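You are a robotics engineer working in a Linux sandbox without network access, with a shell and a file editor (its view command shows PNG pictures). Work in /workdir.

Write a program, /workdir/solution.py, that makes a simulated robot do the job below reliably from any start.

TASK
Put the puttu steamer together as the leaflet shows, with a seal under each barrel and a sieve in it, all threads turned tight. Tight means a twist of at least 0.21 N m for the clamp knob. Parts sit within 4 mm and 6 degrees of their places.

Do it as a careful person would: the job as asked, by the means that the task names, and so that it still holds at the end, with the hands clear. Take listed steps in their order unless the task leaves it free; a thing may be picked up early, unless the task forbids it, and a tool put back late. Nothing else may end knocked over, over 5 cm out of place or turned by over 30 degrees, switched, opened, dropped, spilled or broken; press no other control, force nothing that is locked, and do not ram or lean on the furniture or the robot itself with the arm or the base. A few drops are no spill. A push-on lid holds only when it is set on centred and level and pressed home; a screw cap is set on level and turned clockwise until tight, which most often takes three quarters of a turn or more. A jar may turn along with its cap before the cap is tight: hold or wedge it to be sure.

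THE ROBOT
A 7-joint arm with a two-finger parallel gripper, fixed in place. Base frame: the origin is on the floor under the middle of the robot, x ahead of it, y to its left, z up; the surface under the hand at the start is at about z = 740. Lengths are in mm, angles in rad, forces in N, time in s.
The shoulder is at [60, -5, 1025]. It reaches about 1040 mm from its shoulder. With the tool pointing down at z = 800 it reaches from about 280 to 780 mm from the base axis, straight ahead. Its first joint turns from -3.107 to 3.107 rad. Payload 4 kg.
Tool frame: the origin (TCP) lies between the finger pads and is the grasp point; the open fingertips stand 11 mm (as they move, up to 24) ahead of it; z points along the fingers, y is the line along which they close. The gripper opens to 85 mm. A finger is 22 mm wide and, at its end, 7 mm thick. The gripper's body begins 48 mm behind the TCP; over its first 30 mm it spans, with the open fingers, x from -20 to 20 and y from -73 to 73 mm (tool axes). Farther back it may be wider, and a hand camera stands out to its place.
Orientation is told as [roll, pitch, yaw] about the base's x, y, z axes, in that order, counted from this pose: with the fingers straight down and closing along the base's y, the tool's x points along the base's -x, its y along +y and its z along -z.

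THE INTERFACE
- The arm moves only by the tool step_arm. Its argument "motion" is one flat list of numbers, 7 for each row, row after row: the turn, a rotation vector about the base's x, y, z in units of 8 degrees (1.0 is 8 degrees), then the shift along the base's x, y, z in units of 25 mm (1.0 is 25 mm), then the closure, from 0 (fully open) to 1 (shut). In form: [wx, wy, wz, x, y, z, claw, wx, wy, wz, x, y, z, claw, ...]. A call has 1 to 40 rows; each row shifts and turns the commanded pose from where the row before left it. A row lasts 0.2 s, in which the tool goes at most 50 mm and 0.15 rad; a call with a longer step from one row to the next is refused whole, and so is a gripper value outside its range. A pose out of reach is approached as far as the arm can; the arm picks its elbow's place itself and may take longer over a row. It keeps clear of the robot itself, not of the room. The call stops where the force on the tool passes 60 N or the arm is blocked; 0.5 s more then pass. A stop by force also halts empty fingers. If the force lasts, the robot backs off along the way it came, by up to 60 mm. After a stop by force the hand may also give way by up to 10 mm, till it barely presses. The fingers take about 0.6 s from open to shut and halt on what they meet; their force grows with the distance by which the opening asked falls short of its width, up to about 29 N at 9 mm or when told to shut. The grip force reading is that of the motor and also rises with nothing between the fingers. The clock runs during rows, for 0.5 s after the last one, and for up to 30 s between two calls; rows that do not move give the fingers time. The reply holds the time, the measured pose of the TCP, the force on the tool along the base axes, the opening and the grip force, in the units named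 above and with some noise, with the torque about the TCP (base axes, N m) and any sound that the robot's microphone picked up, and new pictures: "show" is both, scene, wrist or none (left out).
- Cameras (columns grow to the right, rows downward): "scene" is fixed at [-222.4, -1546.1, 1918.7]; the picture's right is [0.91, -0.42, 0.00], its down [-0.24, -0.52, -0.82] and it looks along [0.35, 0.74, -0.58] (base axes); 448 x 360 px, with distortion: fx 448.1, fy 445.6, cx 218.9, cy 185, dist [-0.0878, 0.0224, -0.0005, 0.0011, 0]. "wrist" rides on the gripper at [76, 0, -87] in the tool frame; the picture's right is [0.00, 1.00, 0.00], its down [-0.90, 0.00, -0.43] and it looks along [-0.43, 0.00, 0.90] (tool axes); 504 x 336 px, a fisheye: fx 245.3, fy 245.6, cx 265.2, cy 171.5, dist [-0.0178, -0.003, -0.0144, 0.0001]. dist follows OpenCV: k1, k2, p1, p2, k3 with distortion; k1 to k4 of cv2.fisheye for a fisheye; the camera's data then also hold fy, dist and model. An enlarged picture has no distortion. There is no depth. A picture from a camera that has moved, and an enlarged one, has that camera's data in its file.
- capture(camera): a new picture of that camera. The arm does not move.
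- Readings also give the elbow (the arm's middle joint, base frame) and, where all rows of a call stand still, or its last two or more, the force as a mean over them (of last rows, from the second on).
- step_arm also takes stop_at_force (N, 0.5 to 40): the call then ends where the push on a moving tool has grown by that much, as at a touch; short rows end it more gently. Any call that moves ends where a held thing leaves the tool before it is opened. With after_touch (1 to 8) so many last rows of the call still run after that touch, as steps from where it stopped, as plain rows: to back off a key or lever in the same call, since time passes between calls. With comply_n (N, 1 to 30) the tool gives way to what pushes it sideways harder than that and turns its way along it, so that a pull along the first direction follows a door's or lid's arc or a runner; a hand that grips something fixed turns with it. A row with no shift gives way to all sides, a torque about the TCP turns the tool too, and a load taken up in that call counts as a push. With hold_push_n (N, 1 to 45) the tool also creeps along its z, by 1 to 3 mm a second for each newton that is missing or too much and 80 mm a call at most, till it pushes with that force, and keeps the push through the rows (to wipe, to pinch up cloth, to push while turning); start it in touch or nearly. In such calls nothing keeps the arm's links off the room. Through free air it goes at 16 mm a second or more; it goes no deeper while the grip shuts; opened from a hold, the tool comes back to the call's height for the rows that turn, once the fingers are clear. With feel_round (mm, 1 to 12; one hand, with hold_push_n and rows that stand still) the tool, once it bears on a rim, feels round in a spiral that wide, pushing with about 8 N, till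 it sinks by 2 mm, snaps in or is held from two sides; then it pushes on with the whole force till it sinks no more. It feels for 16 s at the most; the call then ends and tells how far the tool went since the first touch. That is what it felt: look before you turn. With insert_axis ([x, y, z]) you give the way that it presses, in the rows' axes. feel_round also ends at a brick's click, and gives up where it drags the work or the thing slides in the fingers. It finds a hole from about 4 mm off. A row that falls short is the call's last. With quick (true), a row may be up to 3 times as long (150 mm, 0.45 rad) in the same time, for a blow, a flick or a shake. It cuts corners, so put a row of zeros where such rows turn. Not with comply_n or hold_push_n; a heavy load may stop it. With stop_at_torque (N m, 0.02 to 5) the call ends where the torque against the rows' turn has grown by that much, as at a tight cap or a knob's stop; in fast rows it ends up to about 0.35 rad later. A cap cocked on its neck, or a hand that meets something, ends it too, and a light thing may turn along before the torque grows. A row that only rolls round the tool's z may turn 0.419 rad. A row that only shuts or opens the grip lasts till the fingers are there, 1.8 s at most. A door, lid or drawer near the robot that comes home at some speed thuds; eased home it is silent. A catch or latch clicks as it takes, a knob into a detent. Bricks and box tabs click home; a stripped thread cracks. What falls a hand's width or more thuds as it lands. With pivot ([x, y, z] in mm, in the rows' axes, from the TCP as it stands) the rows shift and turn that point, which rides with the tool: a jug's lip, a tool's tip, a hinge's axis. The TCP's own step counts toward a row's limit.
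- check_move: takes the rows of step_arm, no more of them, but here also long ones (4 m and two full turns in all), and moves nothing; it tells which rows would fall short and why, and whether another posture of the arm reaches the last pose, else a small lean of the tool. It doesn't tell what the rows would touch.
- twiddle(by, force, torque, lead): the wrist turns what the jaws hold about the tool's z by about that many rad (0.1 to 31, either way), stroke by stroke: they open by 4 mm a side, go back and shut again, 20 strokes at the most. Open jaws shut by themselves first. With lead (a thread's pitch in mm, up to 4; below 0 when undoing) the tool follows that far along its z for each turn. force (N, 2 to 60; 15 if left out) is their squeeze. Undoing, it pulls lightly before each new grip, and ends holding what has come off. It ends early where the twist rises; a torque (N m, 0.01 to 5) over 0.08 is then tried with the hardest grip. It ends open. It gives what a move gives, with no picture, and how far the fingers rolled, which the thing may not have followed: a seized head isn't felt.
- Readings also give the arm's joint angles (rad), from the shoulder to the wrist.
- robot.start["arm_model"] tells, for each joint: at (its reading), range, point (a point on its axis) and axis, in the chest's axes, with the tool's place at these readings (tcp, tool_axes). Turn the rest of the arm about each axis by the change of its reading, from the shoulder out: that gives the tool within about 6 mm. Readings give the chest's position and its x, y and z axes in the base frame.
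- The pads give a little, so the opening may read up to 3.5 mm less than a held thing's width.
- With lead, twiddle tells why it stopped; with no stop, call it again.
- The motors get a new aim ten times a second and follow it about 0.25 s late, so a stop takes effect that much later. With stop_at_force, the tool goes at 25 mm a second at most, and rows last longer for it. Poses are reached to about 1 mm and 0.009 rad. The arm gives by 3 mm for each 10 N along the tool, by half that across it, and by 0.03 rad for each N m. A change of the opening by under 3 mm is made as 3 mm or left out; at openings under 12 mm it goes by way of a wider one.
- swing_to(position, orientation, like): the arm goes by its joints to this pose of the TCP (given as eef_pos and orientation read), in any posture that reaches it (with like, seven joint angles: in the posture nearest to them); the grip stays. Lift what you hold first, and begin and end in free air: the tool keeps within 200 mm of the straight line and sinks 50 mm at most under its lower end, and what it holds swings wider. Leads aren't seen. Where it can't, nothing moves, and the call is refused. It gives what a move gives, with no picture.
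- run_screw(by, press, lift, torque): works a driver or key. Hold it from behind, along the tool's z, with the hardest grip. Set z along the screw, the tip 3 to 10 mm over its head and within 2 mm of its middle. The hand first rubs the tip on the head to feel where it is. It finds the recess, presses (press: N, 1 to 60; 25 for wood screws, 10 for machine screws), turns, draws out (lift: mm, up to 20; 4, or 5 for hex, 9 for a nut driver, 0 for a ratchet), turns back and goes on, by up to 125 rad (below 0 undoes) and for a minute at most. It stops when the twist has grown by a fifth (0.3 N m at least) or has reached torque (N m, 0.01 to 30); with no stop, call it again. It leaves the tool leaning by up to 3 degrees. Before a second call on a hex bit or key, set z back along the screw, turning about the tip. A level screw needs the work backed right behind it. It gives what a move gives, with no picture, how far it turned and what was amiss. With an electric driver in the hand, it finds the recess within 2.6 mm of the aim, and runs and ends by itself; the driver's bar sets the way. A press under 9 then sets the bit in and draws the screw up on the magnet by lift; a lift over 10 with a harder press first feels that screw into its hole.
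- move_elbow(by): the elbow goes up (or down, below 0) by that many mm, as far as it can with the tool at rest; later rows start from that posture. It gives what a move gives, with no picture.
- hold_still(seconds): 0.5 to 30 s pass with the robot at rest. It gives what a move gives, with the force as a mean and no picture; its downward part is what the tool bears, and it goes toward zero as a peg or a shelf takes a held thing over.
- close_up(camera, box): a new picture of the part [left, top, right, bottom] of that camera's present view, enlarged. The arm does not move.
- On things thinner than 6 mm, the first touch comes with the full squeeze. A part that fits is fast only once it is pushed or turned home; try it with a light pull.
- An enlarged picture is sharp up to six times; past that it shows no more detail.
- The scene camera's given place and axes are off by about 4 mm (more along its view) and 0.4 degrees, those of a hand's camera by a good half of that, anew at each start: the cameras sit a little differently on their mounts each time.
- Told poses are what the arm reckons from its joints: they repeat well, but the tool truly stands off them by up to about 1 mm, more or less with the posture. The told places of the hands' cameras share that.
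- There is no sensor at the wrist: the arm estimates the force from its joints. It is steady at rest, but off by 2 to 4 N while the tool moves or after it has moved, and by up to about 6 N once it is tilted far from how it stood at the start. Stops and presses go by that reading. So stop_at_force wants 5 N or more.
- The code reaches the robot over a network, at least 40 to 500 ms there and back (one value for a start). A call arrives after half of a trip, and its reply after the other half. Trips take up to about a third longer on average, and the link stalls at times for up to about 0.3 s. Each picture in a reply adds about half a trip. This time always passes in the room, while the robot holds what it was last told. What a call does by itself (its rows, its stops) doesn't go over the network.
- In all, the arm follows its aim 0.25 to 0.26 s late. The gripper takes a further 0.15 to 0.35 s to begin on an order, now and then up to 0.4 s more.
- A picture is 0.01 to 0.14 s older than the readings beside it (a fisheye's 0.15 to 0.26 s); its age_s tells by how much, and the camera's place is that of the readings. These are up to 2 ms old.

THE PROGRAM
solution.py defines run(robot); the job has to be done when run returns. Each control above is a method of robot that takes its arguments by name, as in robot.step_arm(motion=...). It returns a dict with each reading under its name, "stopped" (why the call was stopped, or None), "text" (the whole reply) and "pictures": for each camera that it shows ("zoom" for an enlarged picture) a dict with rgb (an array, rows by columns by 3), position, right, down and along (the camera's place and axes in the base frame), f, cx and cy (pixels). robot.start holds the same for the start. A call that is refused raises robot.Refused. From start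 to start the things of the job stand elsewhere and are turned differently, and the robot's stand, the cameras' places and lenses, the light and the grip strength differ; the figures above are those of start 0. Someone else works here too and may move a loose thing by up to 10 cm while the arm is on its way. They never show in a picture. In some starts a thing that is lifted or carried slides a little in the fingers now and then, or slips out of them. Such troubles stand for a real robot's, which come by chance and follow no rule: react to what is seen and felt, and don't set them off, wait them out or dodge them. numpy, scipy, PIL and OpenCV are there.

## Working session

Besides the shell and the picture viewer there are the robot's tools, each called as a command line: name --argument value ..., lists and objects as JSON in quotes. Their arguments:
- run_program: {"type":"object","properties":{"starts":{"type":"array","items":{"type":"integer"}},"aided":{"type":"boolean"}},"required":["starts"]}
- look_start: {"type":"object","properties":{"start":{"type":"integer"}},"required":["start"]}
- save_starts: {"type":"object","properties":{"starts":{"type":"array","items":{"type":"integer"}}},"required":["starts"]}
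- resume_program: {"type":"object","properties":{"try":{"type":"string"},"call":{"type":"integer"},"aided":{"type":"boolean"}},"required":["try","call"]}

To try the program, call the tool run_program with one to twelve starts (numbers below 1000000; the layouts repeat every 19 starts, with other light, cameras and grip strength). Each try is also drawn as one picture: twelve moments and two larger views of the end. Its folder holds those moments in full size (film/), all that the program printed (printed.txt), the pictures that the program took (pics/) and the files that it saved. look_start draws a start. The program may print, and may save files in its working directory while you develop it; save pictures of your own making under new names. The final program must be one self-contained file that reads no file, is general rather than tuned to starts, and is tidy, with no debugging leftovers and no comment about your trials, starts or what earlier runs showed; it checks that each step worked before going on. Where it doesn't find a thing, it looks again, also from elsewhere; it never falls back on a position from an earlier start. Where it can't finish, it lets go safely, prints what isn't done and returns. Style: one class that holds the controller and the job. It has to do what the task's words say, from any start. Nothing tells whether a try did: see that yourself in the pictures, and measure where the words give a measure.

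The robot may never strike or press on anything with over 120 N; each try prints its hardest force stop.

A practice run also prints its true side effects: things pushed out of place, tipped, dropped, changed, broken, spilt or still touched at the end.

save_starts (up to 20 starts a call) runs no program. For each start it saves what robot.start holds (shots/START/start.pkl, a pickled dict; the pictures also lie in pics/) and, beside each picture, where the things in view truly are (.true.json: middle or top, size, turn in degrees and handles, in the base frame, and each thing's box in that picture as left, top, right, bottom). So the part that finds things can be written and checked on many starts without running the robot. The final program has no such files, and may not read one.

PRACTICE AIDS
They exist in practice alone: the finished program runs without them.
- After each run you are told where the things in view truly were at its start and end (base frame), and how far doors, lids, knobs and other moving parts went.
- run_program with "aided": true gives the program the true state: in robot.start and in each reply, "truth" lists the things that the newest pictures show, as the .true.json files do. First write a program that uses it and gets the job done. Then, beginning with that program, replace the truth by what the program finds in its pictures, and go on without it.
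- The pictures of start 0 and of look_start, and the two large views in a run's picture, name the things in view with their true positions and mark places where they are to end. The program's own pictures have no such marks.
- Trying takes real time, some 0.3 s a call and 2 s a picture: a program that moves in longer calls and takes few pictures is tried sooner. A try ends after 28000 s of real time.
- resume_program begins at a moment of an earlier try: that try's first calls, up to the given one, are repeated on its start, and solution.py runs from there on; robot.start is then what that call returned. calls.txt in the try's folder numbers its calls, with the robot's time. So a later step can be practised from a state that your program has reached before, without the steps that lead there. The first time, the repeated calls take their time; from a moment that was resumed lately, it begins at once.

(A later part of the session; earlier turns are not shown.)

```bash
cd /workdir; wc -l src/main.py src/dev.py src/exp3.py; sed -n 1,420p src/main.py
```

```text
 1373 src/main.py
  118 src/dev.py
   29 src/exp3.py
 1520 total
"""Puts the puttu steamer together in the order of its leaflet.

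Lengths are in mm, angles in rad. A part's pose is [x, y, z, tilt x, tilt y, turn] of the middle of its foot.
"""
import itertools
from types import SimpleNamespace as Record

import cv2
import numpy as np
from scipy.optimize import least_squares
from scipy.spatial.transform import Rotation

TABLE = 740.0
CRUISE = TABLE + 150.0          # the empty hand travels above the tallest part
CARRY = TABLE + 40.0            # a load travels above the flat parts, and higher where it has to
THIRDS = np.arange(3) * 2 * np.pi / 3
CELL = 2.5                      # the pitch of the grid on which the table is charted

# The arm and its hand.
SHOULDER = np.array([60.0, 0.0, 1025.0])
UPPER_ARM, FOREARM, HAND = 420.8, 314.3, 309.5
DOWN = np.diag([-1.0, 1.0, -1.0])
CAMERA_PLACE = np.array([76.0, 0.0, -87.0])
CAMERA_AXES = np.array([[0.0, 1.0, 0.0], [-0.9028, 0.0, -0.4302], [-0.4302, 0.0, 0.9028]]).T
OPEN = 85.0
SWIVELS = (0.7, 5.6)            # the tool's yaw, counted from its azimuth, that the last joint allows

# The steamer; heights count from the table.
STUD_CIRCLE, STUD_TOP = 112.7, 103.0
NOZZLE_CIRCLE, NOZZLE_TOP = 53.35, 114.0
LIP_TOP, DECK_TOP, BARREL_TOP = 79.5, 88.0, 231.5
THREAD_START, PITCH = 95.9, 1.25
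TWIST_ASKED = 0.21
ROUNDS = 10                     # how often a step is tried

# What a pixel can look like.
MAT, WARM, RED, DARK, METAL, SOLID, BLACK, DIM, EDGE = range(9)
ALL, NEAR, FAR = 0, 1, -1
TOP, UNDERSIDE = 1, -1

# Per part: its size; where the fingers take it (wall: so far off its axis, hold: so high over its foot); the
# height of its foot where it first meets the steamer (entry), where the lowering ends (touch) and in place (seat);
# looks: rings (shade, inner radius, outer radius, height, shift to the camera) by which it is found from afar;
# edges: circles (radius, height, side on which the camera sees it) by which it is measured from nearby;
# body: its pieces (radius, bottom, top); marks: pieces (shade, radius, bottom, top, end from which they show) by
# which it is known in any pose, if their likeness reaches match; rests: the tilts at which it can lie on the table;
# girths: where it can be taken when it has tipped over (height on its axis, width there).
PARTS = {
    'boiler': Record(
        count=1, radius=101, height=80,
        looks=[(SOLID, 86, 96, 77, 0), (SOLID, 0, 80, 77, 0), (MAT, 106, 112, 77, 0)],
        edges=[(85.4, 74.5, ALL), (100.4, 79.0, FAR)]),
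    'deck': Record(
        count=1, radius=98, height=30, wall=0, hold=6, width=8, opening=25, entry=103, touch=84, seat=84,
        looks=[(METAL, 82, 94, 4, 0), (SOLID, 0, 80, 4, 0), (MAT, 103, 110, 4, 0)],
        edges=[(97.5, 4.0, FAR)],
        body=[(97.5, 0, 4)], rests=[0], girths=[(16, 8)], match=0.25,
        marks=[(METAL, 97.5, 4, 4, TOP)]),
    'gasket': Record(
        count=1, radius=95, height=9, wall=90.4, hold=3, width=9, opening=30, entry=80, touch=76.5, seat=74.5,
        looks=[(DARK, 88, 92, 4, 0), (MAT, 74, 80, 4, 0), (MAT, 100, 106, 4, 0)],
        edges=[(86.0, 9.0, NEAR), (85.8, 0.5, FAR), (95.1, 9.0, FAR), (94.8, 0.0, NEAR)],
        body=[(95, 0, 9)], rests=[0], girths=[(6, 9)], match=0.2,
        marks=[(DARK, 95, 0, 9, ALL)]),
    'seal': Record(
        count=3, radius=28.6, height=9, wall=24.9, hold=3, width=8, opening=19, entry=114, touch=111, seat=88,
        looks=[(WARM, 23, 28, 4, 0), (MAT, 0, 15, 4, 0), (MAT, 34, 39, 4, 0)],
        edges=[(22.6, 7.6, ALL), (22.6, 0.8, FAR), (28.6, 8.6, FAR), (28.6, 0.0, NEAR)],
        body=[(28.6, 0, 9)], rests=[0], girths=[(6, 8)], match=0.25,
        marks=[(WARM, 28.6, 0, 9, ALL)]),
    'lid': Record(
        count=3, radius=29.5, height=31, wall=0, hold=17, width=16, opening=34, entry=231.5, touch=219.7, seat=219.7,
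        looks=[(METAL, 14, 26, 15, 0), (DARK, 0, 5, 26, 0), (MAT, 35, 39, 15, 0)],
        edges=[(27.7, 15.0, ALL), (29.5, 13.2, FAR), (5.9, 31.0, ALL), (8.0, 29.0, FAR), (8.0, 15.0, NEAR)],
        body=[(29.5, 0, 15), (8, 15, 31)], rests=[0, 2.51, 3.14], girths=[(8, 59)], match=0.8,
        marks=[(SOLID, 29.5, 0, 0, UNDERSIDE), (SOLID, 29, 15, 15, TOP), (DARK, 8, 15, 31, TOP), (EDGE, 31.5, -2, 17, ALL)]),
    'sieve': Record(
        count=3, radius=21.5, height=104, wall=0, hold=91, width=13, opening=32, entry=231.5, touch=133, seat=118.5,
        looks=[(METAL, 5, 18, 4, 0), (MAT, 26, 31, 4, 0), (METAL, 0, 3, 98, 0)],
        edges=[(21.5, 3.0, ALL), (4.4, 104.0, ALL)],
        body=[(21.5, 0, 3), (2.5, 3, 90), (6.5, 90, 104)], rests=[0, 1.73], girths=[(97, 13), (70, 5), (35, 5)], match=1.0,
        marks=[(METAL, 21.5, 0, 3, ALL), (METAL, 2.5, 8, 48, ALL), (METAL, 2.5, 48, 88, ALL), (METAL, 6.5, 90, 104, ALL), (EDGE, 23.5, -2, 5, ALL)]),
    'weight': Record(
        count=1, radius=11, height=32, wall=0, hold=14, width=22, opening=40, entry=114, touch=96, seat=96,
        looks=[(RED, 0, 6, 26, 0), (MAT, 17, 22, 26, 0)],
        edges=[(7.9, 32.0, ALL), (10.9, 29.0, FAR), (10.9, 18.5, NEAR)],
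        body=[(11, 0, 32)], rests=[0, 1.57, 3.14], girths=[(16, 22), (28, 22)], match=0.8,
        marks=[(SOLID, 11, 0, 32, ALL), (RED, 11, 18, 32, ALL), (EDGE, 13, -2, 34, ALL)]),
    'knob': Record(
        count=3, radius=15, height=22, wall=0, hold=4, width=30, opening=48, entry=103, touch=95.9, seat=88,
        looks=[(SOLID, 0, 11, 15, 0), (MAT, 22, 27, 15, 0)],
        edges=[(13.4, 21.5, ALL), (15.1, 0.0, NEAR), (14.9, 19.5, FAR)],
        body=[(15, 0, 22)], rests=[0, 1.57, 3.14], girths=[(12, 30)], match=0.55,
        marks=[(DARK, 15, 0, 22, ALL), (BLACK, 4, 0, 0, UNDERSIDE), (EDGE, 17, -2, 24, ALL)]),
    'barrel': Record(
        count=3, radius=27, height=135, wall=0, hold=107, width=51, opening=70, entry=114, touch=96.6, seat=96.6,
        looks=[(WARM, 0, 4, 80, 27), (METAL, 22, 26, 135, 0), (DIM, 0, 18, 135, 0)],
        edges=[(22.5, 134.6, ALL), (25.4, 134.8, FAR)],
        body=[(26, 0, 135)], rests=[0, 1.57, 3.14], girths=[(118, 51), (85, 53), (35, 51)], match=0.5,
        marks=[(SOLID, 24, 0, 135, ALL), (WARM, 26.5, 65, 105, ALL), (SOLID, 26.5, 135, 135, TOP)]),
}
ORDER = ('gasket', 'deck', 'knob', 'weight', 'seal', 'barrel', 'sieve', 'lid')


class SteamerJob:
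    """Finds the parts with the hand's camera, fits them one by one and checks each. Troubles are RuntimeErrors."""

    def __init__(self, robot):
        self.robot = robot
        self.lens = robot.start['pictures']['wrist']
        self.mount = np.zeros(6)        # correction of the camera's told place (mm) and axes (mrad)
        self.opening = OPEN
        self.read(robot.start)
        self.aim = (self.position, self.rotation)
        self.facing = None              # azimuth of the table's middle
        self.mat_hue = None
        self.steamer = None
        self.leaflet = None
        self.inside = None              # over the grid: how far it is to the table's edge
        self.pictures = []              # of the latest survey
        self.loose = []
        self.load = None
        self.offered = False            # whether the part in work has been down at its seat
        self.pointing = np.zeros(3)     # where its top end pointed when it was laid on the table
        self.fitted = dict.fromkeys(ORDER, 0)
        self.tight = False

    # ---------------------------------------------------------------- geometry

    @staticmethod
    def heading(angle):
        angle = np.asarray(angle, float)
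        return np.stack([np.cos(angle), np.sin(angle), 0 * angle], -1)

    @staticmethod
    def up(height):
        return np.array([0.0, 0.0, height])

    @staticmethod
    def turn(vector):
        return Rotation.from_rotvec(vector).as_matrix()

    @staticmethod
    def azimuth(point):
        return np.arctan2(point[1] - SHOULDER[1], point[0] - SHOULDER[0])

    @staticmethod
    def radius(point):
        return np.hypot(point[0] - SHOULDER[0], point[1] - SHOULDER[1])

    @staticmethod
    def apart(one, other):
        return np.hypot(one[0] - other[0], one[1] - other[1])

    @staticmethod
    def within_third(angle):
        """The smallest turn that does the same to a thing with three like sides."""
        return (angle + np.pi / 3) % (2 * np.pi / 3) - np.pi / 3

    @staticmethod
    def fingertip(opening):
        """How far the fingertips stand ahead of the TCP."""
        return np.interp(opening, [0, 15, 30, 45, 60, 85], [24.0, 24.4, 23.5, 21.6, 18.8, 11.0])

    def orient(self, yaw, lean=0.0, side=0.0):
        """The tool's axes; lean is about the closing line and raises the camera."""
        return self.turn([0, 0, yaw]) @ self.turn([side, lean, 0]) @ DOWN

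    def axes(self, pose):
        return self.turn([pose[3], pose[4], 0]) @ self.turn([0, 0, pose[5]])

    @staticmethod
    def pose_of(foot, axes):
        hinge = np.cross([0, 0, 1.0], axes[:, 2])
        size = max(np.linalg.norm(hinge), 1e-12)
        tilt = hinge / size * np.arctan2(size, axes[2, 2])
        level = Rotation.from_rotvec(-tilt).as_matrix() @ axes
        return np.array([*foot, *tilt[:2], np.arctan2(level[1, 0], level[0, 0])])

    def to_polar(self, position, rotation):
        """A tool pose as azimuth, radius, height, yaw from the azimuth, lean and side."""
        *tilt, yaw = self.pose_of(position, rotation @ DOWN)[3:]
        side, lean, _ = self.turn([0, 0, -yaw]) @ [*tilt, 0]
        azimuth = self.azimuth(position)
        return np.array([azimuth, self.radius(position), position[2], (yaw - azimuth) % (2 * np.pi), lean, side])

    def from_polar(self, polar):
        azimuth, radius, height, swivel, lean, side = polar
        position = SHOULDER * [1, 1, 0] + radius * self.heading(azimuth) + self.up(height)
        return position, self.orient(azimuth + swivel, lean, side)

    def reachable(self, position, rotation):
        """Whether the arm, elbow up, gets there from above with its joints well inside their ranges."""
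        wrist = position - HAND * rotation[:, 2] - SHOULDER
        span = np.linalg.norm(wrist)
        if span > 720 or np.linalg.norm(wrist.clip([-np.inf, -np.inf, 0])) < 243:
            return False
        rise = np.arcsin(wrist[2] / span) + np.arccos((UPPER_ARM**2 + span**2 - FOREARM**2) / (2 * UPPER_ARM * span))
        elbow = UPPER_ARM * (np.cos(rise) * self.heading(np.arctan2(wrist[1], wrist[0])) + self.up(np.sin(rise)))
        forearm = rotation.T @ (wrist - elbow) / FOREARM
        bend = np.arccos(min(forearm[2], 1.0))
        in_plane = rotation[:, 1] @ self.heading(self.azimuth(position) - np.pi / 2) > 0.998
        return bend < (1.7 if in_plane else 0.3) or bend < 1.92 and abs(np.arctan2(forearm[1], forearm[0])) < 2.4

    def roomy(self, position, rotation, back):
        """Whether the arm can get there, draw the tool back so far, and rise."""
        drawn = position - back * rotation[:, 2]
        return all(self.reachable(place, rotation) for place in (position, drawn, drawn + self.up(160)))

    # ---------------------------------------------------------------- what is in the way

    def hand_points(self, opening):
        """Points on the fingers, their links, the wrist and the camera, in the tool's frame."""
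        tip, half = self.fingertip(opening), opening / 2
        knuckle = 64 + 9 * opening / OPEN
        profile = [(11, half, tip), (11, half + 7, tip), (11, half + 9, tip - 18), (11, half + 14, tip - 36),
                   (14, half + 28, tip - 48), (16, (half + 28 + knuckle) / 2, (tip - 98) / 2), (20, knuckle, -50),
                   (20, knuckle, -78), (20, 0, -48), (20, 25, -48)]
        points = [[i * x, j * y, z] for x, y, z in profile for i in (-1, 0, 1) for j in (-1, 1)]
        points += [[45 * np.cos(a), 45 * np.sin(a), -z] for a in np.arange(12) * np.pi / 6
                   for z in (78, 110, 150, 200, 255, 310)]
        points += list(itertools.product((55, 76, 99), (-22, 0, 22), (-70, -115)))
        return np.array(points, float)

    def skin(self, kind):
        """Points on a part's surface, in its own frame."""
        ring = self.heading(np.arange(24) * np.pi / 12)
        points = [radius * ring + self.up(height) for radius, bottom, top in PARTS[kind].body
                  for height in np.linspace(bottom, top, 2 + int((top - bottom) / 25))]
        return np.vstack(points + ([radius * ring for radius in (30, 65, STUD_CIRCLE + 13)] if kind == 'deck' else []))

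    def columns(self, things):
        """Upright cylinders (x, y, radius, top) that enclose these parts."""
        found = []
        for thing in things:
            part, (x, y, z), angle = PARTS[thing.kind], thing.pose[:3], thing.pose[5]
            if np.hypot(*thing.pose[3:5]) > 0.1:
                found += [(*point[:2], 6, point[2] + 2) for point in self.skin(thing.kind)[::2] @ self.axes(thing.pose).T + [x, y, z]]
            elif thing.kind == 'deck':
                found += [(x, y, part.radius, z + 4), (x, y, 4, z + part.height)]
                found += [(x + u, y + v, 13, z + 4) for u, v, _ in STUD_CIRCLE * self.heading(angle + THIRDS)]
                found += [(x + u, y + v, 22, z + part.height) for u, v, _ in NOZZLE_CIRCLE * self.heading(angle + np.pi / 3 + THIRDS)]
            else:
                found.append((x, y, part.radius, z + part.height))
        return np.reshape(found, (-1, 4))

    def installed(self, kinds=ORDER):
        return [Record(kind=kind, pose=self.seat(kind, index)) for kind in kinds for index in range(self.fitted[kind])]

    def obstacles(self, but=None):
        """The robot's column and all that is on the table, as upright cylinders."""
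        found = [(*SHOULDER[:2], 75, TABLE + 360)]
        if self.steamer is not None:
            middle, angle = self.steamer[:3], self.steamer[5]
            found.append((*middle[:2], PARTS['boiler'].radius, TABLE + LIP_TOP))
            found += [(*stud[:2], 13, TABLE + STUD_TOP) for stud in middle + STUD_CIRCLE * self.heading(angle + THIRDS)]
            bearings = angle + np.add.outer([-np.pi / 2, np.pi / 2], [-0.24, 0, 0.24]).ravel()
            found += [(*handle[:2], 18, TABLE + 70) for handle in middle + 120 * self.heading(bearings)]
        return np.vstack([found, self.columns([thing for thing in self.loose if thing is not but] + self.installed())])

    def gaps(self, points, obstacles):
        """The least distance of these points from each obstacle and from the leaflet."""
        beside = np.linalg.norm(points[:, None, :2] - obstacles[:, :2], axis=2) - obstacles[:, 2]
        above = points[:, 2:] - obstacles[:, 3]
        outside = np.hypot(beside.clip(0), above.clip(0))
        gaps = np.where(outside > 0, outside, np.maximum(beside, above)).min(0)
        if self.leaflet is None:
            return gaps
        depth, across, height = ((points - self.leaflet[:3]) @ self.axes(self.leaflet)).T
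        faces = [0.45 * height - 0.89 * depth, abs(across) - 213, height - 270, depth - 280]
        return np.append(gaps, np.max(faces, 0).min())

    def bulk(self, opening, load):
        """Points on the hand and its load, in the tool's frame."""
        points = self.hand_points(opening)
        return np.vstack([points, self.skin(load.kind) @ load.axes.T + load.foot]) if load else points

    def lifted(self, position, rotation, floor=None):
        """The lowest position, from this one up, at which hand and load are clear of everything."""
        points = self.bulk(self.load.width if self.load else self.opening, self.load) @ rotation.T + position
        obstacles = self.obstacles()[1:]
        rise = max(0.0, (floor or (CARRY if self.load else CRUISE)) - points[:, 2].min())
        while len(obstacles) and self.gaps(points + self.up(rise), obstacles).min() < 16:
            rise += 8
        return position + self.up(rise)

    def crowding(self, position, rotation, opening, obstacles):
        gaps = self.gaps(self.hand_points(opening) @ rotation.T + position, obstacles)
        return np.sum((22 - gaps).clip(0) ** 2) / 20 + 10 * np.sum((4 - gaps).clip(0))

    # ---------------------------------------------------------------- motion

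    def read(self, reply):
        self.reply = reply
        self.position = np.array(reply['eef_pos'], float)
        self.rotation = Rotation.from_euler('xyz', reply['orientation']).as_matrix() @ DOWN
        return reply

    def command(self, control, **arguments):
        try:
            return self.read(getattr(self.robot, control)(**arguments))
        except self.robot.Refused as refusal:
            self.aim = (self.position, self.rotation)
            raise RuntimeError(f'{control} was refused: {refusal}') from refusal

    def here(self):
        """The commanded pose in polar form, its yaw on the branch that the last joint is on."""
        polar = self.to_polar(*self.aim)
        polar[3] += 2 * np.pi * np.round((self.reply['joint angles'][6] + np.pi - polar[3]) / (2 * np.pi))
        return polar

    @staticmethod
    def subdivide(corners, step, turn):
        way = []
        for start, goal in zip(corners, corners[1:]):
            change = goal - start
            length = np.linalg.norm([change[0] * max(start[1], goal[1]), change[1], change[2]])
            angle = np.linalg.norm([change[0] + change[3], change[4], change[5]])
            count = int(np.ceil(max(length / step, angle / turn) - 1e-6))
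            way += [start + change * (i + 1) / count for i in range(count)]
        return way

    def follow(self, way, **guard):
        """Moves through polar poses, a row each. Says whether a guard ended it; any other stop is a trouble."""
        poses = [self.from_polar(polar) for polar in way]
        for first in range(0, len(poses), 40):
            rows = []
            for position, rotation in poses[first:first + 40]:
                rows += [*Rotation.from_matrix(rotation @ self.aim[1].T).as_rotvec() / np.radians(8),
                         *(position - self.aim[0]) / 25, 1 - self.opening / OPEN]
                self.aim = (position, rotation)
            stopped = self.command('step_arm', motion=[float(value) for value in rows], **guard)['stopped']
            short = np.linalg.norm(self.position - self.aim[0]) > 12 and 'out of reach' in self.reply['text']
            self.track(bool(stopped), bool(guard))
            if self.load and not self.holding():
                raise RuntimeError(f'the {self.load.kind} left the fingers')
            if short or stopped and not guard:
                raise RuntimeError(stopped or 'the arm fell short')
            if stopped:
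                return True
        return False

    def track(self, stopped, guarded):
        """Keeps the reckoned aim in step with where the arm is."""
        position, rotation = self.aim
        shift = self.position - position
        twist = Rotation.from_matrix(self.rotation @ rotation.T).as_rotvec()
        share = 0.0 if guarded else 0.2
        shift[:2] *= 1 if np.linalg.norm(shift[:2]) > 1.5 else share
        shift[2] *= 1 if stopped or abs(shift[2]) > 1.5 else share
        twist *= 1 if np.linalg.norm(twist) > 0.015 else share
        self.aim = (position + shift, self.turn(twist) @ rotation)

    def move(self, position, rotation=None, step=30.0, **guard):
        start = self.here()
        goal = self.to_polar(position, self.aim[1] if rotation is None else rotation)
        goal[3] += 2 * np.pi * np.round((start[3] - goal[3]) / (2 * np.pi))
        return self.follow(self.subdivide([start, goal], step, 0.14) + [goal] * (1 if guard else 2), **guard)

    def lower(self, height, force, step=2.0):
        """Goes straight down; says whether it touched something on the way."""
        return self.move(np.append(self.aim[0][:2], height), step=step, stop_at_force=force)

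    def rise(self, by):
        self.move(self.aim[0] + self.up(by))

    def withdraw(self):
        self.move(self.lifted(*self.aim))

    def raise_elbow(self):
        """The elbow swivels out of the upright as the hand turns; brings it back in free air, in small swings."""
        before = np.inf
        for allowed in (0.6, 0.25, 0.25, 0.25, 0.25):
            joints = np.array(self.reply['joint angles'])
            drift = np.array([joints[0] - self.azimuth(self.position - HAND * self.rotation[:, 2]), 0, joints[2], 0, 0, 0, 0])
            if not allowed < abs(drift).max() < before - 0.05:
                break
            before = abs(drift).max()
            self.withdraw()
            like = self.reply['joint angles'] - drift * min(1.0, 0.5 / abs(drift).max())
            self.command('swing_to', position=self.reply['eef_pos'], orientation=self.reply['orientation'], like=like.tolist())
            self.aim = (self.position, self.rotation)

    def travel(self, position, rotation, opening=None):
        """Goes straight up, across above everything, swinging on a circle short of the leaflet, and straight down.
        The fingers change to a new opening only once they are clear."""
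        if opening not in (None, self.opening):
            self.withdraw()
            self.opening = opening
        self.raise_elbow()
        start, goal = self.here(), self.to_polar(position, rotation)
        corners, step = [start, goal], 22 if self.load else 40
        if abs(goal[0] - start[0]) > 0.2 or abs(goal[3:] - start[3:]).max() > 0.3:
            inner = [np.minimum(polar, [np.inf, 540, np.inf, np.inf, 0.5, np.inf]) for polar in corners]
            corners = [start, *inner, goal]
        way = [start.copy(), *self.subdivide(corners, step, 0.14)]
        needed = [self.lifted(*self.from_polar(polar * [1, 1, 0, 1, 1, 1]))[2] for polar in way]
        for index, polar in enumerate(way):
            polar[2] = max(min(max(needed[:index + 3]), max(needed[max(index - 2, 0):])), 0 if self.load else polar[2])
            while polar[2] > needed[index] + 8 and not self.reachable(*self.from_polar(polar)):
                polar[2] -= 8
        way[0][2], way[-1][2] = max(way[0][2], start[2]), max(way[-1][2], goal[2])
        legs = [start, way[0]], way, [way[-1], goal]
        self.follow([polar for leg in legs for polar in self.subdivide(leg, 1.2 * step, 0.145) + [leg[-1]]] + [goal])

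    def set_fingers(self, opening):
        self.opening = opening
        return self.command('step_arm', motion=[0.0] * 6 + [1 - opening / OPEN])['grip_width']

    def holding(self):
        return abs(self.reply['grip_width'] - self.load.width) < min(4.5, 0.6 * self.load.width)

    def release(self, opening):
        self.load = None
        self.set_fingers(opening)

    # ---------------------------------------------------------------- the camera

    def camera(self, picture):
        left, _, right = np.linalg.svd(np.array([picture['right'], picture['down'], picture['along']]).T)
```

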